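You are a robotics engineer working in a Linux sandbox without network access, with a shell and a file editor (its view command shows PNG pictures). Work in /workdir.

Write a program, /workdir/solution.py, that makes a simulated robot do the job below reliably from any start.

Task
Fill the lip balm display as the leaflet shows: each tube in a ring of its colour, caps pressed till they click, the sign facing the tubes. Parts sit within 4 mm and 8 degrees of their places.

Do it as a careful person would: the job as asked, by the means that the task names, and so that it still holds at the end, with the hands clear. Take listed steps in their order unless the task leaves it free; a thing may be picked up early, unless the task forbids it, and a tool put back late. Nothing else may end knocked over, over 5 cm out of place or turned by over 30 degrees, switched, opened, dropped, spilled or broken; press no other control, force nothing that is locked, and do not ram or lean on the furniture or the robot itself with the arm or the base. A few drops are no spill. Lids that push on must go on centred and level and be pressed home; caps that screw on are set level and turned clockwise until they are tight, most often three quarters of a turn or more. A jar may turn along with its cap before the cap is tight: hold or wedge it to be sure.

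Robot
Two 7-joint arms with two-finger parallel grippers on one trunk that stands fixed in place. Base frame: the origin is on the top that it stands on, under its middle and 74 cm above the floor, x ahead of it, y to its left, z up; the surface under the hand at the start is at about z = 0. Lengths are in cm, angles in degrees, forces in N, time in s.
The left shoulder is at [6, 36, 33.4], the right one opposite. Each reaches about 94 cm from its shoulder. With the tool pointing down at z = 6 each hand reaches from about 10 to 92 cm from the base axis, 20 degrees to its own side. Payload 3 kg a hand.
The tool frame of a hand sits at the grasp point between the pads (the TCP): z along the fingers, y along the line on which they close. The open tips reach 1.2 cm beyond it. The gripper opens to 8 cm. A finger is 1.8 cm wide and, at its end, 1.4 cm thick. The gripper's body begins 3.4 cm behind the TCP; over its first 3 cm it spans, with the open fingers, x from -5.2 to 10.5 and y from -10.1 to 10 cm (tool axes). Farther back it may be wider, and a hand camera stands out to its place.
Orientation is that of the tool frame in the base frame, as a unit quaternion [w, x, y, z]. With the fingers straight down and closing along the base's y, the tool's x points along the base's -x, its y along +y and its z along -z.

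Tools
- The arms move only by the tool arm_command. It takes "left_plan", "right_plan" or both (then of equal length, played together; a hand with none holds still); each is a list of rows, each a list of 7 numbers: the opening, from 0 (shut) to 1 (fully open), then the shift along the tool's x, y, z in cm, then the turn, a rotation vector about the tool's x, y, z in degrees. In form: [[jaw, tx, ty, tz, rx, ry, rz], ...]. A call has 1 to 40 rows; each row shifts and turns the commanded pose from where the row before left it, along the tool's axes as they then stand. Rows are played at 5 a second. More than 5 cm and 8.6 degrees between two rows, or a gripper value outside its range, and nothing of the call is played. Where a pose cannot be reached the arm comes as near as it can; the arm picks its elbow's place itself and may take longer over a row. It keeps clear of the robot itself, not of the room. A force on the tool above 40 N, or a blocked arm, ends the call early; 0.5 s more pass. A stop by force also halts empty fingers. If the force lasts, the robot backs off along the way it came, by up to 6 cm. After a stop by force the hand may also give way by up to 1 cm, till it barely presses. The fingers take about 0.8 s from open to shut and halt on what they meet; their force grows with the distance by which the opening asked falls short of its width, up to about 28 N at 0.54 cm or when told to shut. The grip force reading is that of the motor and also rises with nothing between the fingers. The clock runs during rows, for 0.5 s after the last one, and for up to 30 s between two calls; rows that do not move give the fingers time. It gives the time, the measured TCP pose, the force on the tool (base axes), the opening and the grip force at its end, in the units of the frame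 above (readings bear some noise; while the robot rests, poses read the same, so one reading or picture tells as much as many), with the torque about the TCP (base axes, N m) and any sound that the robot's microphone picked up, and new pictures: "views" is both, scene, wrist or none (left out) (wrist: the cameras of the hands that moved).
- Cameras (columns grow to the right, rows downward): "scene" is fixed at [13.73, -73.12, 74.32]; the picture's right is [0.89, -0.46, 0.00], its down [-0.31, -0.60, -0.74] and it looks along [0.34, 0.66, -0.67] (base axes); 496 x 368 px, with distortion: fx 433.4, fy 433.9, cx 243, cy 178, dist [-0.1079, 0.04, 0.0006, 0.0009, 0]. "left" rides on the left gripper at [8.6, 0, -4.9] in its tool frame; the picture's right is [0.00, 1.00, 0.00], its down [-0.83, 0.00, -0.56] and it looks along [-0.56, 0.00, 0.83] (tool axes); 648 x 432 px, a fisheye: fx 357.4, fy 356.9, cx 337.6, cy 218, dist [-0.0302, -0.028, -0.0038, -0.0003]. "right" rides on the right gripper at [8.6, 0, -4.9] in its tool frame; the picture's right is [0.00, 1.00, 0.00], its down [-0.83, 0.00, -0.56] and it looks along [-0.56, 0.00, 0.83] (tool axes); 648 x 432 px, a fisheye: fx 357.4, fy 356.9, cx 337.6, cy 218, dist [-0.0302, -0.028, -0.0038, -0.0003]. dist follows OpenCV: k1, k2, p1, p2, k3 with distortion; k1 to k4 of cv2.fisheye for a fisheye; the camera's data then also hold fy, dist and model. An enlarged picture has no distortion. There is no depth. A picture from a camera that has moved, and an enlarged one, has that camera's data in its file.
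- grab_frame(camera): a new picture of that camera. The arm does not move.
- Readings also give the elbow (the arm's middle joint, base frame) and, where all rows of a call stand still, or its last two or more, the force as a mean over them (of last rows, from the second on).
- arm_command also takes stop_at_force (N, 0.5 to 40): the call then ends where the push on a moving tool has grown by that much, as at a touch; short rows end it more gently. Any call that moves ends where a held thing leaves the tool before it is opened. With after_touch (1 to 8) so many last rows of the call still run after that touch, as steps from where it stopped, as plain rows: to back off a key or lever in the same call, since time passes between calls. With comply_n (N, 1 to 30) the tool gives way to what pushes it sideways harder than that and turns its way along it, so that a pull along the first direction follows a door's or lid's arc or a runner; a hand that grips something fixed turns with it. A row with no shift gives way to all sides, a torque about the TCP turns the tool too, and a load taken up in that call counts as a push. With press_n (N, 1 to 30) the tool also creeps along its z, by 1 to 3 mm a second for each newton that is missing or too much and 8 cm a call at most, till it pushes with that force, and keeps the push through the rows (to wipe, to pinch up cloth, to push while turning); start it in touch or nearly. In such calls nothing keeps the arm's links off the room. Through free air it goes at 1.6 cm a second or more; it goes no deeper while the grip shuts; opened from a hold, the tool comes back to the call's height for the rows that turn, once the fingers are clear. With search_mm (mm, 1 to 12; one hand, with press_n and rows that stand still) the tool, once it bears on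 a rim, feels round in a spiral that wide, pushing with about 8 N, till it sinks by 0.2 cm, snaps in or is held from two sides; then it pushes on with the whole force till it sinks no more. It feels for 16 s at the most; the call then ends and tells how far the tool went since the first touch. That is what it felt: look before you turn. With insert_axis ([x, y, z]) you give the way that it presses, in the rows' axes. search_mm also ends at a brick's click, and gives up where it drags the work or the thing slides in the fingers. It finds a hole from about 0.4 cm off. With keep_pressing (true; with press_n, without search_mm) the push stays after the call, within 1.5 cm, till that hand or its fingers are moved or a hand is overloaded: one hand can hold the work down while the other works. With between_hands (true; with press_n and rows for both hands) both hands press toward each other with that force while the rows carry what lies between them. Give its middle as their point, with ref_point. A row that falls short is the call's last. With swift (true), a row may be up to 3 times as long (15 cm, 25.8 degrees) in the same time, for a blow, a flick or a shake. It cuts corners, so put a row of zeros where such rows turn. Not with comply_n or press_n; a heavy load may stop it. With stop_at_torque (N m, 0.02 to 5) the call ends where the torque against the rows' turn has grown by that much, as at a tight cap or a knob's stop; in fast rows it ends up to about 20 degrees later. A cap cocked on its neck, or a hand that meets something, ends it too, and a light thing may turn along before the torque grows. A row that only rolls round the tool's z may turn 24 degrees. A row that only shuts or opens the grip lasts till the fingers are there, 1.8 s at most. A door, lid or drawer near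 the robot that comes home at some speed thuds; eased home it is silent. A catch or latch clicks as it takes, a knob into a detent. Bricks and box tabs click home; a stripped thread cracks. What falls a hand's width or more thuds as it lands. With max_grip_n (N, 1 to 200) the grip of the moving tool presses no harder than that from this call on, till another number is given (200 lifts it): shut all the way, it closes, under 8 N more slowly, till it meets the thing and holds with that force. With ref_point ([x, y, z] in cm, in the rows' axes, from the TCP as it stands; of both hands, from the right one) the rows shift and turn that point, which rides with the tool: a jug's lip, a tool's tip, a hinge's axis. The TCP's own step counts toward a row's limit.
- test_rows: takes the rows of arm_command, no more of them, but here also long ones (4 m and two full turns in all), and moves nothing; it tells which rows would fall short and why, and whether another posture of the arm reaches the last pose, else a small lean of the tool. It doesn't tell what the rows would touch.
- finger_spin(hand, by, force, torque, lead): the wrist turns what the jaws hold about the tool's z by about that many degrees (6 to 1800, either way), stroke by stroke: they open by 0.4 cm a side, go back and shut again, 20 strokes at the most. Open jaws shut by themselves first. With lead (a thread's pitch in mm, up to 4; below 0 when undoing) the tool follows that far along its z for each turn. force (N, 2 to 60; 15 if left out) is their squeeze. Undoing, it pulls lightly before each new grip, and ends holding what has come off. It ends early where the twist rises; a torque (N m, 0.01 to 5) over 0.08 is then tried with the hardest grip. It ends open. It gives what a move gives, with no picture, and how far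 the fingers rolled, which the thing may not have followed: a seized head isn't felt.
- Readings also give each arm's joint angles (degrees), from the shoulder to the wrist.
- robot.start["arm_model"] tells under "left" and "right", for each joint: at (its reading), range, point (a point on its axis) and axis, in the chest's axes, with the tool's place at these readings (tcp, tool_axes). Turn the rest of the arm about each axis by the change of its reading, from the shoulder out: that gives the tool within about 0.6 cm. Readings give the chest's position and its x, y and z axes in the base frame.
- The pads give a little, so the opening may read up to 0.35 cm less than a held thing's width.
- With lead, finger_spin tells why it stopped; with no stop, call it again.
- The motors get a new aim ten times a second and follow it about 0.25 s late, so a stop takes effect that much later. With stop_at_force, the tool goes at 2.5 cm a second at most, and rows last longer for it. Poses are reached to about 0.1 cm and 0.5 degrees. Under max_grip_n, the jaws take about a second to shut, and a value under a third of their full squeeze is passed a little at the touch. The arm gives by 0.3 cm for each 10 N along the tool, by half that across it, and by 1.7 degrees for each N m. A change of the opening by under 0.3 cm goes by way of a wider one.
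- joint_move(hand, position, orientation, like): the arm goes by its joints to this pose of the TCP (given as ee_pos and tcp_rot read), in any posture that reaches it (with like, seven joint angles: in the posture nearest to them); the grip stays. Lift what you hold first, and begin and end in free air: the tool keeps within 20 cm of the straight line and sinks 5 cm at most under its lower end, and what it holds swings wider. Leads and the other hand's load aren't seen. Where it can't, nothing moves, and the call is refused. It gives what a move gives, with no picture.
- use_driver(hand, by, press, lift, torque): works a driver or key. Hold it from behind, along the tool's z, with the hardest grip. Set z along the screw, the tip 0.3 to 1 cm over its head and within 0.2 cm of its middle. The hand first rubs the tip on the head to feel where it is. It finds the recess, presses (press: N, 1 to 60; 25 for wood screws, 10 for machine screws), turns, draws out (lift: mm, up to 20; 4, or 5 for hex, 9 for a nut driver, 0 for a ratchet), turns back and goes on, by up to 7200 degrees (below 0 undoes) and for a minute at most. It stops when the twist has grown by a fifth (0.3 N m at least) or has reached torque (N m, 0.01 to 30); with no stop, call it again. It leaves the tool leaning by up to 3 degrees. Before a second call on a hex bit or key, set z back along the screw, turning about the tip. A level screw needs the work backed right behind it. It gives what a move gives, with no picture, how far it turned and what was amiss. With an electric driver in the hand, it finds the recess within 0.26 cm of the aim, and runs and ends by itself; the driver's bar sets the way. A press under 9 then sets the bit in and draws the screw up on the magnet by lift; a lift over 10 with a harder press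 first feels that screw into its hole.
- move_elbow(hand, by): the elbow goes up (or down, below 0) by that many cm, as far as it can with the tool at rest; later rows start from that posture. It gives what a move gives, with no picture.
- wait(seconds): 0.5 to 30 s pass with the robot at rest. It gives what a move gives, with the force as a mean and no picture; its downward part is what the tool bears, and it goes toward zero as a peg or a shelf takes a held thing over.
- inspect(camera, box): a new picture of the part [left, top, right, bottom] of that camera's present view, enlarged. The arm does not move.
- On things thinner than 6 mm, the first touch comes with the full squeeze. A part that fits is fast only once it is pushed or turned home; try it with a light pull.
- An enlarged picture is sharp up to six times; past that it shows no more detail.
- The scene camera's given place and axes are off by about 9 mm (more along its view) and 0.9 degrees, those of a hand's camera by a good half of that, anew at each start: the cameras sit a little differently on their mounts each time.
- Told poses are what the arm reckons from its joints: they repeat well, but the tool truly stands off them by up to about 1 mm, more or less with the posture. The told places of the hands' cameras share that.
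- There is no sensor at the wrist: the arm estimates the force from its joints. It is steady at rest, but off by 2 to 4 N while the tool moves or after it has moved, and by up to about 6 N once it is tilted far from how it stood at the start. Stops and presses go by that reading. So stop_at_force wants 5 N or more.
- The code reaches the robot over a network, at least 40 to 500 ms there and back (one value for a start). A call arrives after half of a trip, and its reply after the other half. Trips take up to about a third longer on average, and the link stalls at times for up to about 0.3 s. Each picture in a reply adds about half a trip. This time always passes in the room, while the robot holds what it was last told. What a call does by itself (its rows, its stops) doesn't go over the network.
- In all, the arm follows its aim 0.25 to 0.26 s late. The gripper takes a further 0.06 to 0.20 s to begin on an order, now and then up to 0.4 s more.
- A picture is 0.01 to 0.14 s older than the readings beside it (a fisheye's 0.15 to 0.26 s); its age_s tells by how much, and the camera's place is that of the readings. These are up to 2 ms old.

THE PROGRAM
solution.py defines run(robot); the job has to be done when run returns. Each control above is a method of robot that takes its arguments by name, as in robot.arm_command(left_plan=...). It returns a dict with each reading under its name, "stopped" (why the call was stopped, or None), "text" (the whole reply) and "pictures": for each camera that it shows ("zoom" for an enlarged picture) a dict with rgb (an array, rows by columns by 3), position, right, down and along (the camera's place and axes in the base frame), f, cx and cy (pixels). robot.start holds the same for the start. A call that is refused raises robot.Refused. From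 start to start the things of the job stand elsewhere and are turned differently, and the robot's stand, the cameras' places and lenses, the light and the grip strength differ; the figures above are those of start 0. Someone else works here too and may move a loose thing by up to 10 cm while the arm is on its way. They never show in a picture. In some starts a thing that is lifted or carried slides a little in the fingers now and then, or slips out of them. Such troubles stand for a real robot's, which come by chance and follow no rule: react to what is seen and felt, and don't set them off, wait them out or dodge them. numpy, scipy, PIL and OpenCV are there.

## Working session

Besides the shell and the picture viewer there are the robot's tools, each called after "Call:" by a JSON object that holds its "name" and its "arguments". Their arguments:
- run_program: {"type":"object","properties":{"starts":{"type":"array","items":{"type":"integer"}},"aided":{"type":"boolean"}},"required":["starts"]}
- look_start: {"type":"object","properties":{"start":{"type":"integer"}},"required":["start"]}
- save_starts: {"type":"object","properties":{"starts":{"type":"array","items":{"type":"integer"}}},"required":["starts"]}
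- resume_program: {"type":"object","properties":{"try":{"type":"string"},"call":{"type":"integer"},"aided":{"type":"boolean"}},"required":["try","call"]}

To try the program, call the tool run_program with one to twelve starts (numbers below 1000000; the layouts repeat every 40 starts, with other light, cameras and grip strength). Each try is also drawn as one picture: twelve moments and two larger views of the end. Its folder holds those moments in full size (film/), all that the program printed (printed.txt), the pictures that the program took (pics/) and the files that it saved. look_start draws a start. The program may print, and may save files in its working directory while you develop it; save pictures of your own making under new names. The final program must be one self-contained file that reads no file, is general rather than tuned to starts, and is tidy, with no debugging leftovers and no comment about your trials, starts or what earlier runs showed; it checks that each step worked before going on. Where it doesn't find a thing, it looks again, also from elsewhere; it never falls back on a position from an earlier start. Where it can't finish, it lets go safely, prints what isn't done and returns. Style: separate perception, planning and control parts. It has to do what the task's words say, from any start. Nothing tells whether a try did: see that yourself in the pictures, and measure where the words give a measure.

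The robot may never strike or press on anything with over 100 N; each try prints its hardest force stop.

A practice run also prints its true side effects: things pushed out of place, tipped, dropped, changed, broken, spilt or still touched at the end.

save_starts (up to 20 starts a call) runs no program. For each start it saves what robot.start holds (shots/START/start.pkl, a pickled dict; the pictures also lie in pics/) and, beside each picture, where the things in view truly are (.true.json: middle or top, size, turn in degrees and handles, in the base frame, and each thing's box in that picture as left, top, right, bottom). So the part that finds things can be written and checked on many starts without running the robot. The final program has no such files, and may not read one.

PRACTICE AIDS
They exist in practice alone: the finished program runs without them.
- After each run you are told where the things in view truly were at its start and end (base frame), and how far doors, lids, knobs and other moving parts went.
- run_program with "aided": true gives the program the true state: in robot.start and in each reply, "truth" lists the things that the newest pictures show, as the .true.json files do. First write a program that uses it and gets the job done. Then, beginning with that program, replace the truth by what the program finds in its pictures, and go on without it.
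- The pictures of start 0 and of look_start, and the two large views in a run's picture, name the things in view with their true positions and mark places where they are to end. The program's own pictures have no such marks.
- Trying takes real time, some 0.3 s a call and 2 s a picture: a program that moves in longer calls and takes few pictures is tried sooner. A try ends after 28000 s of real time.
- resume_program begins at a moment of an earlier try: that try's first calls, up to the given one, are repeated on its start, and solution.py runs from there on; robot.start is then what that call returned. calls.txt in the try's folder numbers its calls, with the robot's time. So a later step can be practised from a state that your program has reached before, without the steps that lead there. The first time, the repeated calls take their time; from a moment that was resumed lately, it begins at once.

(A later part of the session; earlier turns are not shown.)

```bash
cd /workdir/dev; cat src/3_planning.py
```

```text
# =============================================================================
# Planning
# =============================================================================

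LENS = np.array([8.6, 0.0, -4.9])
SIGHT = np.array([-0.56, 0.0, 0.83])
TIGHT, ROOMY = 0.25, 1.3
OVER_PARTS = 6.5
WRIST_RADIUS = 6.5
HOVER = 8.0
RELEASE_SLACK = 0.6
EARLY_RELEASE = 0.9


class Arm:
    """Kinematics of one arm, from the robot's own description of it."""

    def __init__(self, name, model, chest):
        self.name = name
        self.zero, self.limits = np.array(model["at"]), np.array(model["range"])
        self.points, self.axes = np.array(model["point"]) + chest, unit(np.array(model["axis"]))
        self.tcp, self.tool = np.array(model["tcp"]) + chest, np.array(model["tool_axes"]).T
        self.shoulder = self.points[0]
        self.side, self.sense = np.sign(self.shoulder[1]), np.sign(self.axes[0, 2])
        self.posture_at = lru_cache(maxsize=None)(self.solve)

    def column(self):
        x, y, z = self.shoulder
        return [Rod(np.array([x, y, 3.0]), UP, 8.0, 3.0), Rod(np.array([x, y, z / 2]), UP, 7.2, z / 2),
                Rod(self.shoulder, UP, 10.0, 7.0)]

    def forward(self, joints):
        turns = turned(self.axes * (joints - self.zero)[:, None])
        axes, shift, points, directions = np.eye(3), np.zeros(3), [], []
        for turn, point, axis in zip(turns, self.points, self.axes):
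            points.append(axes @ point + shift)
            directions.append(axes @ axis)
            axes = axes @ turn
            shift = points[-1] - axes @ point
        return axes @ self.tcp + shift, axes @ self.tool, np.array(points), np.array(directions)

    def polar(self, pose):
        """Radius and azimuth of the wrist about the arm's base, and the yaw from that azimuth."""
        offset = pose.at - 21.0 * pose.axes[:, 2] - self.shoulder
        azimuth = heading(offset)
        return np.hypot(*offset[:2]), azimuth, wrap(pose.yaw - azimuth, 45.0 * self.sense)

    def guess(self, pose):
        """A quick price for the wrist's twist and stretch; infinite where plainly out of reach."""
        radius, _, twist = self.polar(pose)
        twist = abs(twist - 45.0 * self.sense)
        if not 26.0 < radius < 81.0 or twist > 175.0:
            return np.inf
        return (twist / 200.0) ** 2 + 0.5 * ramp(radius, 34.0, 26.0) + 0.5 * ramp(radius, 70.0, 81.0)

    def solve(self, x, y, z, yaw, pitch):
        pose = Pose(np.array([x, y, z], float), yaw, pitch)
        if not np.isfinite(self.guess(pose)):
            return None
        _, azimuth, twist = self.polar(pose)
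        joints = np.array([self.sense * azimuth, 10.0, 0.0, 110.0, 0.0, 60.0, -self.sense * twist])
        low, high = self.limits.T + [[2.0], [-2.0]]
        low[3] = 42.0
        stiffness = np.array([1.0, 1.0, 0.3, 1.0, 1.0, 1.0, 1.0])
        worst = np.inf
        for _ in range(25):
            at, axes, points, directions = self.forward(joints)
            miss = np.r_[pose.at - at, 20.0 * Rotation.from_matrix(pose.axes @ axes.T).as_rotvec()]
            size = np.linalg.norm(miss)
            if size < 0.1:
                return joints
            if abs(size - worst) < 0.02 * size:
                break
            worst = size
            slopes = np.vstack([np.cross(directions, at - points).T, 20.0 * directions.T]) * stiffness
            step = np.degrees(stiffness * (slopes.T @ np.linalg.solve(slopes @ slopes.T + np.eye(6), miss)))
            joints = np.clip(joints + step * min(1.0, 30.0 / np.abs(step).max()), low, high)
        return None

    def posture(self, pose):
        return self.posture_at(*np.rint(pose.at), round(wrap(pose.yaw)), round(pose.pitch))

    def strain(self, joints):
        """Grows as joints come near their ends or the arm near its full stretch."""
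        margins = np.minimum(joints - self.limits[:, 0], self.limits[:, 1] - joints)
        return float(ramp(margins, 30.0, 5.0).sum() + ramp(joints[3], 70.0, 45.0) + abs(joints[2]) / 60.0)

    def wrist_points(self, joints):
        """Middles of balls of WRIST_RADIUS that cover the wrist and the end of the forearm."""
        at, axes, points, directions = self.forward(joints)
        forearm = np.linspace(points[3], points[4], 6)[3:]
        return np.vstack([forearm + 5.0 * directions[5], forearm - 5.0 * directions[5],
                          at - np.array([[20.0], [25.0]]) * axes[:, 2]])

    def sweep(self, start, goal):
        """Poses from start to goal on a way that bends round the arm's base."""
        ends = np.array([[*self.polar(p), p.pitch, p.at[2], p.at[0] - 21.0 * p.axes[0, 2]] for p in (start, goal)])
        change = ends[1] - ends[0]
        count = max(norms(goal.at - start.at) / 3.3, np.hypot(change[1] + change[2], change[3]) / 8.0)
        poses = []
        for radius, azimuth, twist, pitch, z, ahead in np.linspace(*ends, int(count) + 2)[1:]:
            wrist = self.shoulder + radius * direction(azimuth)
            wrist[0] = min(wrist[0], max(ahead, FAR_LIMIT - 13.0))
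            pose = Pose(wrist, azimuth + twist, pitch)
            poses.append(pose.shifted(21.0 * pose.axes[:, 2]).at_height(z))
        return poses

    def drawn_in(self, pose):
        """A pose high up near this one, where the arm has room on all sides."""
        radius, azimuth, twist = self.polar(pose)
        azimuth = self.side * max(self.side * azimuth, -45.0)
        at = self.shoulder + np.clip(radius, 40.0, 50.0) * direction(azimuth)
        return Pose(at, azimuth + twist).at_height(31.0)

    def aside(self):
        """A pose out of the other arm's way."""
        return Pose(self.shoulder + 40.0 * direction(50.0 * self.side), 50.0 * self.side).at_height(32.0)


def robot_shapes(arms):
    """The arms' columns, and the stand between them."""
    stand = [Rod(2.5 * UP, UP, 5.5, 2.5), Rod(35.0 * UP, UP, 3.0, 35.0),
             Box(np.array([1.5, 0.0, 6.0]), np.eye(3), np.array([7.5, 3.0, 6.0]))]
    return stand + [shape for arm in arms for shape in arm.column()]


@lru_cache(maxsize=None)
def finger_points(gap):
    points = []
    for z in spread(-3.4, 1.2, 0.46):
        half = np.array([np.interp(z, [-2.4, 0.0], [1.1, 0.9]), np.interp(z, [-2.4, 0.0], [1.3, 0.7]), 0.0])
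        ring = Box(np.array([0.0, gap / 2 + half[1], z]), np.eye(3), half + [0, 0, 1e-3]).skin(0.45)
        ring = ring[ring[:, 2] > z]
        edge = (np.abs(ring[:, :2] - [0.0, gap / 2 + half[1]]) > half[:2] - 1e-6).any(1)
        points.append(ring if z > 1.1 else ring[edge])
    points = np.vstack(points)
    return np.vstack([points, points * [1, -1, 1]])


@lru_cache(maxsize=None)
def body_points():
    """The hand behind its fingers: palm, side box, camera and its stalk, last link."""
    boxes = (((-2.1, -10.2, -7.0), (2.1, 10.2, -3.4)), ((-3.2, -10.2, -11.0), (3.2, 10.2, -7.0)),
             ((-5.2, -1.9, -8.4), (-2.1, 1.9, -4.2)), ((7.2, -2.4, -8.6), (9.6, 2.4, -4.7)),
             ((9.6, -2.4, -8.6), (11.0, 2.4, -5.8)), ((3.0, -1.5, -10.5), (7.2, 1.5, -7.2)))
    shapes = [Box((np.add(a, b)) / 2, np.eye(3), np.subtract(b, a) / 2) for a, b in boxes]
    shapes.append(Rod(np.array([0.0, 0.0, -16.0]), UP, 5.0, 5.0))
    points = [shape.skin(0.7 if shape.centre[2] > -7.5 else 1.2) for shape in shapes]
    points = np.vstack(points)
    return points[np.min([shape.distance(points) for shape in shapes], axis=0) > -1e-3]


def crowding(rooms):
    """The price of having so little room; infinite where it is too little."""
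    return np.where(rooms >= TIGHT, 2.0 * ramp(rooms, ROOMY, TIGHT), np.inf)


class Cloud:
    """Points that ride with the tool, in bunches for quick tests of many poses."""

    def __init__(self, points):
        cells = np.unique(np.floor(points / 2.4), axis=0, return_inverse=True)[1].ravel()
        bunches = [points[cells == k] for k in range(cells.max() + 1)]
        size = max(len(bunch) for bunch in bunches)
        self.points = np.array([np.resize(bunch, (size, 3)) for bunch in bunches])
        self.middles = (self.points.max(1) + self.points.min(1)) / 2
        self.radii = norms(self.points - self.middles[:, None]).max(1)

    def distances(self, poses, shapes, limit):
        """For each pose the distance to the nearest shape, or limit if that is less."""
        at, axes = np.array([p.at for p in poses]), np.array([p.axes for p in poses])
        middles = at[:, None] + self.middles @ axes.transpose(0, 2, 1)
        best = np.full(len(poses), float(limit))
        for shape in shapes:
            if norms(at - shape.centre).min() < shape.span + 22.0:
                rough = shape.distance(middles)
                best = np.minimum(best, (rough + self.radii).min(1))
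                k, bunch = np.nonzero((rough - self.radii < best[:, None]) & (best[:, None] > 0.0))
                if len(k):
                    points = at[k, None] + self.points[bunch] @ axes[k].transpose(0, 2, 1)
                    np.minimum.at(best, k, shape.distance(points).min(1))
        return best


@lru_cache(maxsize=None)
def hand_clouds(gap):
    return Cloud(finger_points(gap)), Cloud(body_points())


def in_hand(thing, at, axes):
    return thing.moved(axes.T, -axes.T @ at)


def holding_pose(load, centre, yaw, lean=0.0):
    """The tool pose that has the load's middle at centre, its axis leaning by lean."""
    axis = FINGERS_DOWN @ load.axis
    pose = Pose(centre, yaw, wrap(lean - np.degrees(np.arctan2(axis[0], axis[2]))))
    return pose.shifted(-pose.axes @ load.centre)


def lowest(shape):
    return float(shape.skin(1.0)[:, 2].min())


def squared(thing, pose):
    """The thing in the tool's frame once the pads have closed on it and squared it."""
    load = in_hand(thing, pose.at, pose.axes)
    if load.kind == "sign":
        return load
    keep = np.array([0, 1, 0]) if abs(load.axis[1]) > 0.8 else np.array([1, 0, 1])
    return replace(load, centre=load.centre * [1, 0, 1], axis=unit(load.axis * keep))


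def width_across(load):
    """The width along the closing line of a thing that is given in the tool's frame."""
    if load.kind == "sign":
        return 2 * SIGN_HALF[1]
    along = min(abs(load.axis[1]), 1.0)
    return LENGTH[load.kind] * along + 2 * RADIUS[load.kind] * np.sqrt(1.0 - along ** 2)


@dataclass(eq=False)
class Grasp:
    arm: Arm
    thing: object
    pose: Pose
    gap: float
    cost: float

    @property
    def load(self):
        return squared(self.thing, self.pose)

    def following(self, thing):
        """The tool's pose for the same hold on the thing where it now is."""
        if thing.kind == "sign":
            turn = thing.yaw - self.thing.yaw
        else:
            turn = heading(thing.axis) - heading(self.thing.axis) if abs(thing.axis[2]) < 0.9 else 0.0
        at = thing.centre + about_z(turn) @ (self.pose.at - self.thing.centre)
        return Pose(at, self.pose.yaw + wrap(turn), self.pose.pitch).at_height(self.pose.at[2])

    @property
    def above(self):
        return self.pose.shifted(self.rise * UP)

    @property
    def rise(self):
        """How far over its pose the fingers are clear of the thing."""
        tips = (self.pose.at + finger_points(round(self.gap, 1)) @ self.pose.axes.T)[:, 2].min()
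        return self.thing.shape.skin(1.0)[:, 2].max() - tips + 0.8


@dataclass(eq=False)
class Transfer:
    """A grasp, and the tool's pose when it lets go: in the seat, or on a free spot."""
    grasp: Grasp
    goal: Pose
    cost: float
    seats: bool


class Planner:
    """Chooses grasps, places and ways that are in reach and touch nothing."""

    def __init__(self, arms, scene):
        self.arms, self.scene = arms, scene

    def rooms(self, poses, gap, obstacles, held=None, limit=ROOMY):
        """For each pose the room round the hand; below 0 where it comes too near the floor."""
        fingers, body = hand_clouds(round(gap, 1))
        floors = [Box(-UP * 50.0, np.eye(3), np.array([500.0, 500.0, 50.0]))] + self.scene.trays
        rooms = np.minimum(fingers.distances(poses, obstacles, limit),
                           body.distances(poses, obstacles + ([held] if held else []), limit))
        grounded = (fingers.distances(poses, floors, 0.2) < 0.1) | (body.distances(poses, floors, 0.4) < 0.3)
        return np.where(grounded, -1.0, rooms)

    def effort(self, arm, poses):
        """How hard these poses are for the arm, or None where one is out of its reach."""
        others = [s for s in self.scene.large() + [beyond_work()] if norms(s.centre[:2] - arm.shoulder[:2]) > 1.0]
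        effort = 0.0
        for pose in poses:
            joints = arm.posture(pose)
            if joints is None:
                return None
            wrist = arm.wrist_points(joints)
            if min(wrist[:, 2].min() - 3.0, *(s.distance(wrist).min() for s in others)) < WRIST_RADIUS:
                return None
            apart = min(norms(wrist - other.shoulder).min() for other in self.arms if other is not arm)
            if apart < 19.0:
                return None
            effort = max(effort, arm.strain(joints) + 1.5 * ramp(apart, 34.0, 21.0) + ramp(apart, 23.0, 19.0))
        return effort

    def best_in_reach(self, arm, poses, costs, count=2):
        """(cost, index) of the cheapest few poses that the arm reaches, also hovering over them."""
        found = []
        guesses = costs + np.array([arm.guess(pose) for pose in poses])
        for k in np.argsort(guesses):
            if len(found) == count or not np.isfinite(guesses[k]):
                break
            effort = self.effort(arm, [poses[k], poses[k].shifted(HOVER * UP)])
            if effort is not None:
                found.append((guesses[k] + effort, k))
        return found

    @staticmethod
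    def hidden_shares(poses, target, shapes):
        """For each pose, how much of a small target other things hide from the camera."""
        eyes = np.array([pose.at + pose.axes @ LENS for pose in poses])[:, None, None]
        points = (target + np.vstack([np.eye(3), -np.eye(3)]) * 0.8)[:, None]
        rays = points + np.linspace(0.05, 0.9, 24)[:, None] * (eyes - points)
        hidden = np.zeros(rays.shape[:2], bool)
        for shape in shapes:
            if shape.distance(target) < 10.0:
                hidden |= shape.distance(rays).min(-1) < 0.0
        return hidden.mean(1)

    # --- Grasps ---

    @staticmethod
    def styles(thing):
        """Ways to hold a thing: the price of their awkwardness, and their poses."""
        def around(pad, yaw, pitch):
            pose = Pose(pad, yaw, pitch)
            return pose.shifted(-PAD_MIDDLE * pose.axes[:, 2])

        def reach_below(pitch):
            return 0.9 * (np.cos(np.radians(pitch)) + abs(np.sin(np.radians(pitch))))

        def all_round(pad, off, pitch):
            return [around(pad + off * direction(yaw), yaw, pitch) for yaw in np.arange(0.0, 360.0, 10.0)]

        if thing.kind == "sign":
            for depth, yaw, pitch in product((2.5, 1.6), (0.0, 180.0), (0.0, 10.0, -10.0, 20.0, -20.0)):
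                pad = thing.centre + (SIGN_HALF[2] - depth) * thing.axis
                yield abs(pitch) / 10.0 + 2.5 - depth, lambda a=(pad, thing.yaw + yaw, pitch): [around(*a)]
        elif abs(thing.axis[2]) > 0.9:
            heights = (3.9, 4.35, 2.9) if thing.kind == "tube" else (1.4, 2.0)
            pitches = (0.0, 10.0, -10.0, 20.0, -20.0, 30.0, -30.0, -35.0, 40.0, -40.0, 50.0, 55.0)
            for pitch, k, off in product(pitches, range(len(heights)), (0.0, 0.35, -0.35)):
                height = max(heights[k], reach_below(pitch) + 0.3) - LENGTH[thing.kind] / 2
                price = 0.6 * k + 8.0 * abs(off) + abs(pitch - (0.0 if thing.upright else 45.0)) / 15.0
                yield price, lambda a=(thing.centre + height * UP, off, pitch): all_round(*a)
        else:
            skews = [0.0, 15.0, -15.0, 30.0, -30.0] + ([90.0, 75.0, 105.0] if thing.kind == "cap" else [])
            stations = (0.3, -0.7) if thing.kind == "tube" else (0.2,)
            pitches = (0.0, 15.0, -15.0, 25.0, -25.0, -33.0, -37.0, 35.0, 45.0, 50.0)
            floor = lowest(thing.shape)
            for skew, side, pitch, station in product(skews, (0.0, 180.0), pitches, stations):
                endwise = abs(skew) > 45.0
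                pad = thing.centre + (0.0 if endwise else station) * thing.axis
                pad = pad + max(0.0, floor + reach_below(pitch) + 0.2 - pad[2]) * UP
                righting = 0.0 if endwise else pitch if side == 0.0 else -pitch
                price = (min(abs(skew), abs(skew - 90.0)) / 15.0 + endwise + 0.3 * (station < 0)
                         + (abs(righting - 45.0) / 15.0 if righting > 30.0 else 2.5 + abs(pitch) / 30.0))
                yield price, lambda a=(pad, heading(thing.axis) + side + skew, pitch): [around(*a)]

    def grasps(self, thing, poses, price, arms, leeway):
        """The best few of these poses for each arm that touch nothing else and are in reach."""
        arms = [arm for arm in arms if any(np.isfinite(arm.guess(pose)) for pose in poses)]
        if not arms:
            return []
        obstacles = self.scene.obstacles(but=thing, leeway=leeway)
        gaps = width_across(in_hand(thing, poses[0].at, poses[0].axes)) + np.array([1.6, 0.6 if leeway else 0.8])
        costs = np.array([crowding(self.rooms(poses, gap, obstacles, thing.shape)) for gap in gaps]) + [[0.0], [0.5]]
        cost = price + costs.min(0)
        if thing.kind != "sign" and np.isfinite(cost).any():
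            raised = [pose.shifted(3.0 * UP) for pose in poses]
            cost += 2.0 * self.hidden_shares(raised, thing.centre + 0.5 * UP, self.scene.solids(but=thing))
        return [Grasp(arm, thing, poses[k], gaps[costs[:, k].argmin()], total)
                for arm in arms for total, k in self.best_in_reach(arm, poses, cost)]

    # --- Places ---

    def seatings(self, arm, load, seat, ring, count=2):
        """(cost, pose) for the tool when it lets go of the load in its seat, the best first.

        Where the hand has no room so low, a tube is let go once its foot is in the ring.
        """
        if load.kind == "sign":
            yaws, obstacles = [seat.yaw + 180.0 * (load.axes[0, 0] > 0)], self.scene.obstacles(self.scene.sign)
        else:
            yaws, obstacles = self.scene.block.yaw + np.arange(0.0, 360.0, 10.0), self.scene.obstacles(ring=ring)
        for short in (0.0, EARLY_RELEASE) if load.kind == "tube" else (0.0,):
            poses = [holding_pose(load, seat.centre + short * UP, yaw) for yaw in yaws]
            costs = crowding(self.rooms(poses, width_across(load) + RELEASE_SLACK, obstacles)) + 5.0 * short
            if load.kind != "sign":
                costs += 3.0 * self.hidden_shares([pose.shifted(4.0 * UP) for pose in poses],
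                                                  seat.foot + (HOLE_DEPTH + 0.85) * UP,
                                                  self.scene.large() + self.scene.fitted(ring))
            found = sorted(self.best_in_reach(arm, poses, costs, count))
            if found:
                return [(cost, poses[k]) for cost, k in found]
        return []

    def free_spots(self, thing):
        """Open places on the bare table that both arms reach, the best first."""
        spots = lattice(np.arange(18.0, 55.0, 2.0), np.arange(-30.0, 31.0, 2.0), [1.0])
        obstacles = self.scene.obstacles(but=thing) + self.scene.trays
        room = np.min([shape.distance(spots) for shape in obstacles], axis=0)
        tall = np.min([shape.distance(spots + 6.0 * UP) for shape in obstacles], axis=0)
        radii = np.array([norms(spots[:, :2] - arm.shoulder[:2]) for arm in self.arms])
        awkward = (ramp(radii, 36.0, 28.0) + ramp(radii, 66.0, 76.0)).sum(0)
        away = norms(spots - thing.centre)
        merit = np.minimum(room, 6.0) + 0.5 * np.minimum(tall, 12.0) - 4.0 * awkward - 0.03 * away
        chosen = []
        for k in np.argsort(-merit):
            if len(chosen) < 8 and room[k] > 2.0 and all(norms(spots[k] - c) > 4.0 for c in chosen):
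                chosen.append(spots[k])
        return [spot * [1, 1, 0] for spot in chosen]

    def set_down(self, arm, load, thing):
        """A pose that stands the load up on a free spot, else one that lays it there."""
        obstacles = self.scene.obstacles(but=thing)
        level = holding_pose(load, np.zeros(3), 0.0).pitch
        if abs(load.axis[1]) > 0.8:
            leans = [-level]
        else:
            leans = [-np.sign(level) * a for a in ((0.0, 4.0) if load.kind == "tube" else (0.0, 6.0, 12.0, 18.0))]
            leans += sorted((90.0, -90.0, 70.0, -70.0), key=lambda a: abs(wrap(level + a)) - abs(a))
        spots, cargo = self.free_spots(thing), Cloud(load.shape.skin(0.7))
        for lean in leans:
            model = holding_pose(load, np.zeros(3), 0.0, lean)
            model = model.shifted(-lowest(load.moved(model.axes, model.at).shape) * UP)
            if not -45.0 < model.pitch < 56.0 or self.rooms([model.shifted([-99.0, 0.0, 0.0])], 3.0, [])[0] < 0:
                continue
            for spot in spots:
                poses = [Pose(spot + about_z(yaw) @ model.at, yaw, model.pitch) for yaw in np.arange(0.0, 360.0, 20.0)]
                rooms = np.minimum(self.rooms(poses, 3.2, obstacles, limit=2.0), cargo.distances(poses, obstacles, 2.0))
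                costs = crowding(rooms - 0.5)
                if abs(lean) > 45.0 or abs(load.axis[1]) > 0.8:
                    costs += [self.righting_cost(load.moved(p.axes, p.at), obstacles) if np.isfinite(cost) else 0.0
                              for p, cost in zip(poses, costs)]
                for _, k in sorted(self.best_in_reach(arm, poses, costs)):
                    return poses[k]
        return None

    def righting_cost(self, part, obstacles):
        """How hard it will be to take a lying part so that it can be stood up."""
        pose = Pose(part.centre + 0.9 * UP, heading(part.axis), 45.0)
        efforts = [self.effort(arm, [pose, pose.shifted(HOVER * UP)]) for arm in self.arms]
        effort = min((effort for effort in efforts if effort is not None), default=np.inf)
        return min(effort + crowding(self.rooms([pose], 3.2, obstacles))[0], 6.0)

    def transfers(self, things, seat, ring, refused):
        """Ways to get one of the things into the seat, or else to a better spot, the best first."""
        styles = sorted(((price, thing, poses) for thing in things for price, poses in self.styles(thing)),
                        key=lambda style: style[0])
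        seatings = {}

        def straight(price, thing, poses, leeway):
            if not (thing.kind == "sign" or thing.upright and price < 2.2):
                return []
            poses = poses()
            load = squared(thing, poses[0])
            key = tuple(np.round([*load.centre, *load.axis, poses[0].yaw], 1))
            if key not in seatings:
                seatings[key] = {arm: self.seatings(arm, load, seat, ring) for arm in self.arms}
            able = [arm for arm in self.arms if seatings[key][arm]]
            return [Transfer(grasp, goal, grasp.cost + cost, True)
                    for grasp in self.grasps(thing, poses, price, able, leeway)
                    for cost, goal in seatings[key][grasp.arm][:1]]

        def by_a_free_spot(price, thing, poses, leeway):
            grasps = sorted(self.grasps(thing, poses(), price, self.arms, leeway), key=lambda grasp: grasp.cost)
            goals = [self.set_down(grasp.arm, grasp.load, thing) for grasp in grasps]
            return [Transfer(grasp, goal, grasp.cost, False) for grasp, goal in zip(grasps, goals) if goal]

        for leeway, way in product((0.0, 0.25, 0.7), (straight,) if seat.kind == "sign" else (straight, by_a_free_spot)):
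            found, enough = [], np.inf
            for style in styles:
                if style[0] > enough:
                    break
                found += [transfer for transfer in way(*style, leeway) if not refused(transfer)]
                if found:
                    enough = min(enough, style[0] + min(1.0, min(t.grasp.cost for t in found) - style[0]) - 0.2)
            if found:
                return sorted(found, key=lambda transfer: transfer.cost)
        return []

    # --- Ways ---

    def arch(self, arm, start, goal, gap, load, berth):
        """Legs from start to goal: up, across at the least safe height, and down."""
        clouds = [*hand_clouds(round(gap, 1))] + ([Cloud(load.shape.skin(0.7))] if load else [])
        short = norms((goal.at - start.at)[:2]) < 8.0 and abs(wrap(goal.yaw - start.yaw)) < 12.0
        obstacles = self.scene.obstacles()
        below = [Box(-UP * 50.0, np.eye(3), np.array([500.0, 500.0, 50.0 + (2.0 if short else OVER_PARTS)]))]
        if not short:
            below += [Yielding(shape, -berth) for shape in self.scene.fitted() + self.scene.small()]
            below += [Yielding(self.scene.sign.shape, -2.0 * berth)] if self.scene.sign else []
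        for height in np.arange(min(start.at[2], goal.at[2]), 36.0, 1.5):
            first, last = (pose.at_height(max(height, pose.at[2])) for pose in (start, goal))
            across = arm.sweep(first, last)
            needed = [min(1.2, 0.8 * cloud.distances([first, last], obstacles, 1.5).min()) for cloud in clouds]
            if min(needed) > (0.3 if berth else 0.18) and all(cloud.distances(across, obstacles + below, 1.3).min() > room
                                         for cloud, room in zip(clouds, needed)):
                return [[first], across, [goal]]
        return None

    def route(self, arm, start, goal, gap, load):
        """Legs from start to goal, if need be by way of poses high up and drawn in."""
        first, last = arm.drawn_in(start), arm.drawn_in(goal)
        for berth in (1.5, 0.0):
            legs = self.arch(arm, start, goal, gap, load, berth)
            if legs:
                return legs
            away, back = (self.arch(arm, *ends, gap, load, berth) for ends in ((start, first), (last, goal)))
            if away and back:
                return away + [arm.sweep(first, last)] + back
        return None

    def shows(self, pose, thing):
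        """Whether the camera has a small thing in its picture from this pose, with nothing before it."""
        framed = angle_between((thing.centre - pose.at) @ pose.axes - LENS, SIGHT) < 29.0
        return framed and self.hidden_shares([pose], thing.centre + 0.5 * UP, self.scene.solids(but=thing))[0] < 0.4

    def lookout(self, grasp):
        """A pose above a grasp from which the camera looks steeply down on the thing, or None."""
        if grasp.thing.kind == "sign":
            return grasp.pose.shifted(HOVER * UP)
        lean = ramp(grasp.pose.pitch, 25.0, 0.0)
        poses = [grasp.pose.shifted(rise * UP + lean * back * direction(grasp.pose.yaw))
                 for back, rise in product((5.0, 2.5, 0.0), (7.0, 9.0, 12.0))]
        rooms = self.rooms(poses, grasp.gap, self.scene.obstacles())
        return next((pose for pose, room in zip(poses, rooms) if room >= ROOMY and self.shows(pose, grasp.thing)
                     and self.effort(grasp.arm, [pose]) is not None), None)

    @staticmethod
    def aimed(target, yaw, pitch, distance):
        """The tool pose whose camera looks at target from that distance."""
        pose = Pose(target, yaw, pitch)
        return pose.shifted(-pose.axes @ (LENS + distance * SIGHT))

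    def viewpoints(self, arm, target, distances, count, yaws=range(0, 360, 20), pitches=(0.0, 20.0, -20.0)):
        """Poses with a free view of target, each as unlike those before it as the arm allows."""
        poses = [self.aimed(target, *way) for way in product(yaws, pitches, distances)]
        rooms = self.rooms(poses, 8.0, self.scene.obstacles(), limit=2.5)
        hidden = self.hidden_shares(poses, target, [s for s in self.scene.large() if s.distance(target) > 0.85])
        rated = [(self.effort(arm, [pose]), pose) for pose, fit in zip(poses, (rooms > 2.0) & (hidden < 0.4)) if fit]
        rated = sorted(((effort + (pose.pitch < -18.0), pose) for effort, pose in rated if effort is not None),
                       key=lambda pair: pair[0])
        poses = [pose for k, (effort, pose) in enumerate(rated) if effort < 0.8 or k < count]
        chosen = poses[:1]
        while len(chosen) < min(count, len(poses)):
            chosen.append(max(poses, key=lambda p: min(
                np.linalg.norm(p.axes - c.axes) + 0.02 * norms(p.at - c.at) for c in chosen)))
        return chosen
```

```bash
cd /workdir/dev; sed -n 1,360p src/4_control.py
```

```text
# =============================================================================
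# Control
# =============================================================================

class Trouble(Exception):
    """A step did not go as planned."""


class Surprise(Trouble):
    """A trouble after which things may no longer be where they were seen."""


class Stuck(Trouble):
    """An arm did not get where it was sent."""


class Hand:
    """Moves one arm and takes its camera's pictures."""

    def __init__(self, robot, name):
        self.robot, self.name = robot, name
        self.arm = Arm(name, robot.start["arm_model"][name], np.array(robot.start["chest position"]))
        self.camera = Camera()
        self.reading = robot.start
        self.opening = 8.0
        self.load = None
        self.parked = self.clicked = False
        self.first_view = self.view(robot.start["pictures"][name])

    @property
    def at(self):
        return np.array(self.reading[f"{self.name}_ee_pos"])

    @property
    def axes(self):
        w, x, y, z = self.reading[f"{self.name}_tcp_rot"]
        return Rotation.from_quat([x, y, z, w]).as_matrix()

    @property
    def gap(self):
        return self.reading[f"{self.name}_finger_gap"]

    @property
    def force(self):
        return np.array(self.reading[f"{self.name}_ft_force"])

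    @property
    def joints(self):
        return np.array(self.reading[f"{self.name}_joint angles"])

    @property
    def pose(self):
        yaw = heading(self.axes[:, 1]) - 90.0
        fingers = self.axes[:, 2] @ about_z(yaw)
        return Pose(self.at, yaw, float(np.degrees(np.arctan2(-fingers[0], -fingers[2]))))

    @property
    def held(self):
        """The load in the base frame."""
        return self.load.moved(self.axes, self.at)

    def rows(self, poses, step, turn=8.3):
        """Rows from where the tool is through the poses."""
        rows, at, axes = [], self.at, self.axes
        for pose in poses:
            spin = Rotation.from_matrix(axes.T @ pose.axes).as_rotvec(degrees=True)
            count = int(max(norms(pose.at - at) / step, norms(spin) / turn)) + 1
            for _ in range(count):
                rows.append([self.opening / 8.0, *((pose.at - at) @ axes / count), *(spin / count)])
                axes = axes @ turned(spin / count)
            at = pose.at
        return [[float(value) for value in row] for row in rows]

    def still(self, count):
        return [[self.opening / 8.0, 0.0, 0.0, 0.0, 0.0, 0.0, 0.0]] * count

    def play(self, rows, **options):
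        """Play rows. Gives the reason if they were stopped."""
        self.parked = False
        for first in range(0, len(rows), 40):
            self.reading = self.robot.arm_command(**{f"{self.name}_plan": rows[first:first + 40]},
                                                  views="none", **options)
            self.clicked |= "snap" in self.reading["text"]
            if self.reading["stopped"]:
                break
        if self.load and self.gap < 0.5 * width_across(self.load):
            name, self.load = self.load.name, None
            raise Surprise(f"the {name} slipped from the fingers")
        return self.reading["stopped"]

    def go(self, *poses, step=4.6):
        """Move through free air, and make sure that the tool got there."""
        for way in (poses, poses[-1:]):
            stopped = self.play(self.rows(way, step) + self.still(2))
            if stopped:
                raise Surprise(f"the {self.name} arm was {stopped}")
            miss = norms(self.at - poses[-1].at)
            if miss < 0.5 and np.abs(self.axes - poses[-1].axes).max() < 0.05:
                return
            if miss > 3.0:
                break
        raise Stuck(f"the {self.name} arm fell short")

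    def lower(self, pose, force, step=0.2):
        """Go gently to a pose, or till something pushes back. Tells whether it did."""
        return bool(self.play(self.rows([pose], step) + self.still(1), stop_at_force=force))

    def nudge(self, rise, step=0.2):
        """Raise the commanded pose straight up, whatever the tool bears."""
        count = int(abs(rise) / step) + 1
        shift = [float(value) for value in self.axes[2] * rise / count]
        return bool(self.play([[self.opening / 8.0, *shift, 0.0, 0.0, 0.0]] * count + self.still(1)))

    def set_opening(self, opening):
        self.opening = float(np.clip(opening, 0.0, 8.0))
        self.play(self.still(2))

    def let_go(self):
        self.load = None
        self.set_opening(self.gap + RELEASE_SLACK + 0.1)

    def press(self):
        """Push straight down, a little harder each time, till something clicks. Then ease off."""
        level, rest, pressed = self.at[2], self.force[2], 0.0
        for depth in (0.9, 0.25, 0.25, 0.25):
            if self.clicked or self.force[2] - rest > 26.0:
                break
            if self.nudge(-depth):
                return
            pressed += depth
        self.nudge(pressed - (level - self.at[2]), 0.4)

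    def reaches(self, poses):
        rows = self.rows(poses, 60.0, 100.0)[:40]
        while norms(np.array(rows)[:, 1:4]).sum() > 390.0 or norms(np.array(rows)[:, 4:]).sum() > 700.0:
            rows.pop()
        return "every row is in reach" in self.robot.test_rows(**{f"{self.name}_plan": rows})["text"]

    def swing(self, pose):
        """Go by the joints to a pose high up, in the arm's plain posture with the elbow up."""
        joints, (x, y, z, w) = self.arm.posture(pose), Rotation.from_matrix(pose.axes).as_quat().tolist()
        if joints is not None:
            with suppress(self.robot.Refused):
                self.reading = self.robot.joint_move(hand=self.name, position=pose.at.tolist(),
                                                     orientation=[w, x, y, z], like=joints.tolist())

    def view(self, picture):
        return View(picture, self.camera, self.at, self.axes, self.gap)

    def look(self, target=None, radius=None):
        """The whole picture, or an enlarged one of radius round target."""
        if target is None:
            return self.view(self.robot.grab_frame(camera=self.name)["pictures"][self.name])
        first = self.first_view
        local = (target - self.at) @ self.axes
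        middle = first.project(first.tool_at + first.tool_axes @ local)
        half = int(np.clip(first.focal[0] * radius / norms(local - LENS), 54, 214))
        column, row = np.clip(middle, half, np.array(first.size[::-1]) - half).astype(int)
        box = [int(v) for v in (column - half, row - half, column + half, row + half)]
        return self.view(self.robot.inspect(camera=self.name, box=box)["pictures"]["zoom"])


class Mover:
    """Takes the hands about the table, one at a time, and has them look."""
    SURVEY = [(53.0, 14.0, -90.0), (38.0, 14.0, 0.0), (24.0, 14.0, 0.0),
              (24.0, 42.0, 0.0), (38.0, 42.0, 0.0), (53.0, 42.0, -90.0)]

    def __init__(self, hands, planner):
        self.hands, self.planner = hands, planner
        self.survey_shifts = cycle((0.0, -7.0, 6.0))

    def travel(self, hand, goal):
        legs = self.planner.route(hand.arm, hand.pose, goal, max(hand.opening, hand.gap), hand.load)
        if legs is None:
            raise Trouble("there is no free way")
        for leg in legs:
            if len(leg) > 1 or norms(leg[0].at - hand.at) > 0.3 or np.abs(leg[0].axes - hand.axes).max() > 0.03:
                hand.go(*leg, step=1.5 if leg[-1].at[2] < hand.at[2] and len(leg) < 3 else 4.6)

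    def can_visit(self, hand, *visits):
        """Whether the arm gets from where it is through each visit: a list of poses that begins in the open."""
        poses = [hand.pose]
        for visit in visits:
            legs = self.planner.route(hand.arm, poses[-1], visit[0], 3.0, hand.load)
            if legs is None:
                return False
            poses += [pose for leg in legs for pose in leg[(len(leg) - 1) % 4::4]] + visit[1:]
        return hand.reaches(poses[1:])

    def draw_in(self, hand):
        if hand.at[2] < 24.0:
            self.travel(hand, hand.arm.drawn_in(hand.pose))
        else:
            hand.go(hand.arm.drawn_in(hand.pose))

    def fly(self, hand, goal):
        """Go to a pose high over the table, where nothing stands."""
        if hand.at[2] < 29.0 or hand.at[0] > 55.0:
            self.draw_in(hand)
        hand.go(*hand.arm.sweep(hand.pose, goal))

    def park(self, hand):
        if not hand.parked:
            self.fly(hand, hand.arm.aside())
            hand.parked = True

    def back_off(self, hand, stuck):
        """Get a hand clear of the things after a trouble, and a stuck arm into its plain posture."""
        with suppress(Trouble):
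            if hand.at[2] < 16.0:
                hand.nudge(4.0, 1.0)
            if stuck:
                hand.nudge(max(26.0 - hand.at[2], 0.0), 2.0)
                if hand.at[2] > 20.0:
                    hand.swing(hand.arm.drawn_in(hand.pose))

    def take_turn(self, hand):
        """Clear the table for this hand."""
        for other in self.hands:
            if other is not hand:
                self.park(other)
        if abs(hand.joints[2]) > 40.0 and not hand.load:
            self.draw_in(hand)
            hand.swing(hand.pose)

    def by_readiness(self):
        return sorted(self.hands, key=lambda hand: hand.parked)

    def survey(self):
        """Views of the whole table, each time from other places."""
        views, shift = [], next(self.survey_shifts)
        for hand in self.by_readiness():
            self.take_turn(hand)
            side, hand.opening = hand.arm.side, 8.0
            for x, y, yaw in self.SURVEY[::-1 if hand.parked else 1]:
                pose = Pose(np.array([x, (y + shift) * side, 38.0]), yaw * side, 30.0)
                self.fly(hand, pose.shifted(-pose.axes @ LENS))
                views.append(hand.look())
        return views

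    def views_round(self, target, distances, count, radius=None, hand=None, **ways):
        """Views of a place from several sides, enlarged to radius if that is given.

        They are taken by the given hand, else by whichever hand gets there.
        """
        views = []
        for hand in [hand] if hand else self.by_readiness():
            for pose in self.planner.viewpoints(hand.arm, target, distances, count + 4, **ways):
                if len(views) < count:
                    self.take_turn(hand)
                    if self.can_visit(hand, [pose]):
                        self.travel(hand, pose)
                        views.append(hand.look(target, radius) if radius else hand.look())
            if len(views) > 1:
                break
        return views


class Watcher:
    """Keeps the scene true to what the cameras show."""

    def __init__(self, mover, scene):
        self.mover, self.scene = mover, scene

    def get_to_know(self):
        """Find the block, learn both cameras on it, and then find all else."""
        scene, hands = self.scene, self.mover.hands
        for hand in hands:
            hand.camera.mount = np.zeros(6)
        views = self.mover.survey()
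        own = {hand: [view for view in views if view.camera is hand.camera] for hand in hands}
        for hand in hands:
            hand.camera.table_tint = table_tint(own[hand])
        scene.block = find_block(views, scene)
        if scene.block is None:
            raise Trouble("the display is not in sight")
        self.find_fixtures(views)
        for hand in self.mover.by_readiness():
            close = self.mover.views_round(scene.block.place([0.0, -1.0, 3.8]), (21.0, 26.0), 4, 10.0, hand)
            scene.block, support = calibrate(hand.camera, close, own[hand], scene.block)
            if support < 0.75:
                raise Trouble("the pictures of the display do not agree")
        scene.colours = ring_colours(views, scene.block)
        self.find_fixtures(views)
        self.find_loose(views)
        if scene.sign is None:
            raise Trouble("the sign is not in sight")

    def find_fixtures(self, views):
        scene = self.scene
        scene.leaflet = None
        if not scene.sign_fitted:
            scene.sign = find_sign(views, scene)
            scene.holder = scene.sign.holder() if scene.sign else scene.holder
        scene.leaflet = find_leaflet(views, scene)
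        scene.trays = find_trays(views, scene)

    def find_loose(self, views):
        self.scene.loose = self.scene.likeliest(find_parts(views, self.scene))
        self.scene.clutter = find_clutter(views, self.scene)

    def find_block_again(self, views):
        scene = self.scene
        block, support = measure_block(views, scene.block, scene.fitted(), rough=True)
        if support < 0.5:
            block = find_block(views, scene)
            if block is None:
                raise Trouble("the display is not in sight")
            block, _ = measure_block(views, block, replace(scene, block=block).fitted(), rough=True)
        scene.block = block
        if scene.sign_fitted:
            scene.sign = block.sign_seat()

    def look_everywhere(self):
        views = self.mover.survey()
        self.find_block_again(views)
        self.take_stock()
        self.find_fixtures(views)
        self.find_loose(views)

    def look_round(self, place):
        """Find the loose parts near a place anew. Those that the views cannot show are kept."""
        scene = self.scene
        views = self.mover.views_round(place * [1, 1, 0] + UP, (28.0, 33.0), 3)
        if len(views) < 2:
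            return self.look_everywhere()
        found = find_parts(views, scene, place, 13.0)
        kept = [part for part in scene.loose if all(new.shape.distance(part.centre) > 0.5 for new in found)
                and (norms((part.centre - place)[:2]) > 12.0
                     or sum(view.sees(part.centre[None], scene.large())[0] for view in views) < 2)]
        scene.loose = scene.likeliest(kept + found)

    def take_stock(self):
        """See which rings hold tubes and caps, how far these are on, and whether the sign stands in its slot."""
        scene = self.scene
        views = self.mover.views_round(scene.block.place([0.0, -1.0, 6.5]), (27.0, 31.0), 3, 11.0)
        self.find_block_again(views)
        for ring in range(len(RINGS)):
            blockers = scene.large() + scene.fitted(ring)
            seeing = [view for view in views if view.sees(scene.seat("cap", ring).centre[None], blockers)[0]]
            if seeing:
                tube, cap = (height_in_seat(seeing, scene.seat(kind, ring), blockers) for kind in ("tube", "cap"))
                scene.note_seen(ring, tube is not None or cap is not None, cap)
        if scene.sign_fitted or scene.sign is None:
            seat = scene.seat("sign")
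            scene.sign_fitted = height_in_seat(views, seat, scene.block.shapes() + scene.fitted()) is not None
            scene.sign = seat if scene.sign_fitted else None

    def lose(self, part):
        self.scene.loose.remove(part)
        self.look_round(part.centre)
        raise Trouble(f"the {part.name} is no longer as it was seen")

    def check_ends(self, cap):
        """Look at a cap's ends from close by, to tell the closed one from the open one."""
        yaws = heading(cap.axis) + np.add.outer([0.0, 180.0], [0.0, 25.0, -25.0, 45.0, -45.0]).ravel()
        ways = {} if abs(cap.axis[2]) > 0.9 else dict(yaws=yaws, pitches=(-15.0, 0.0))
        votes = []
```

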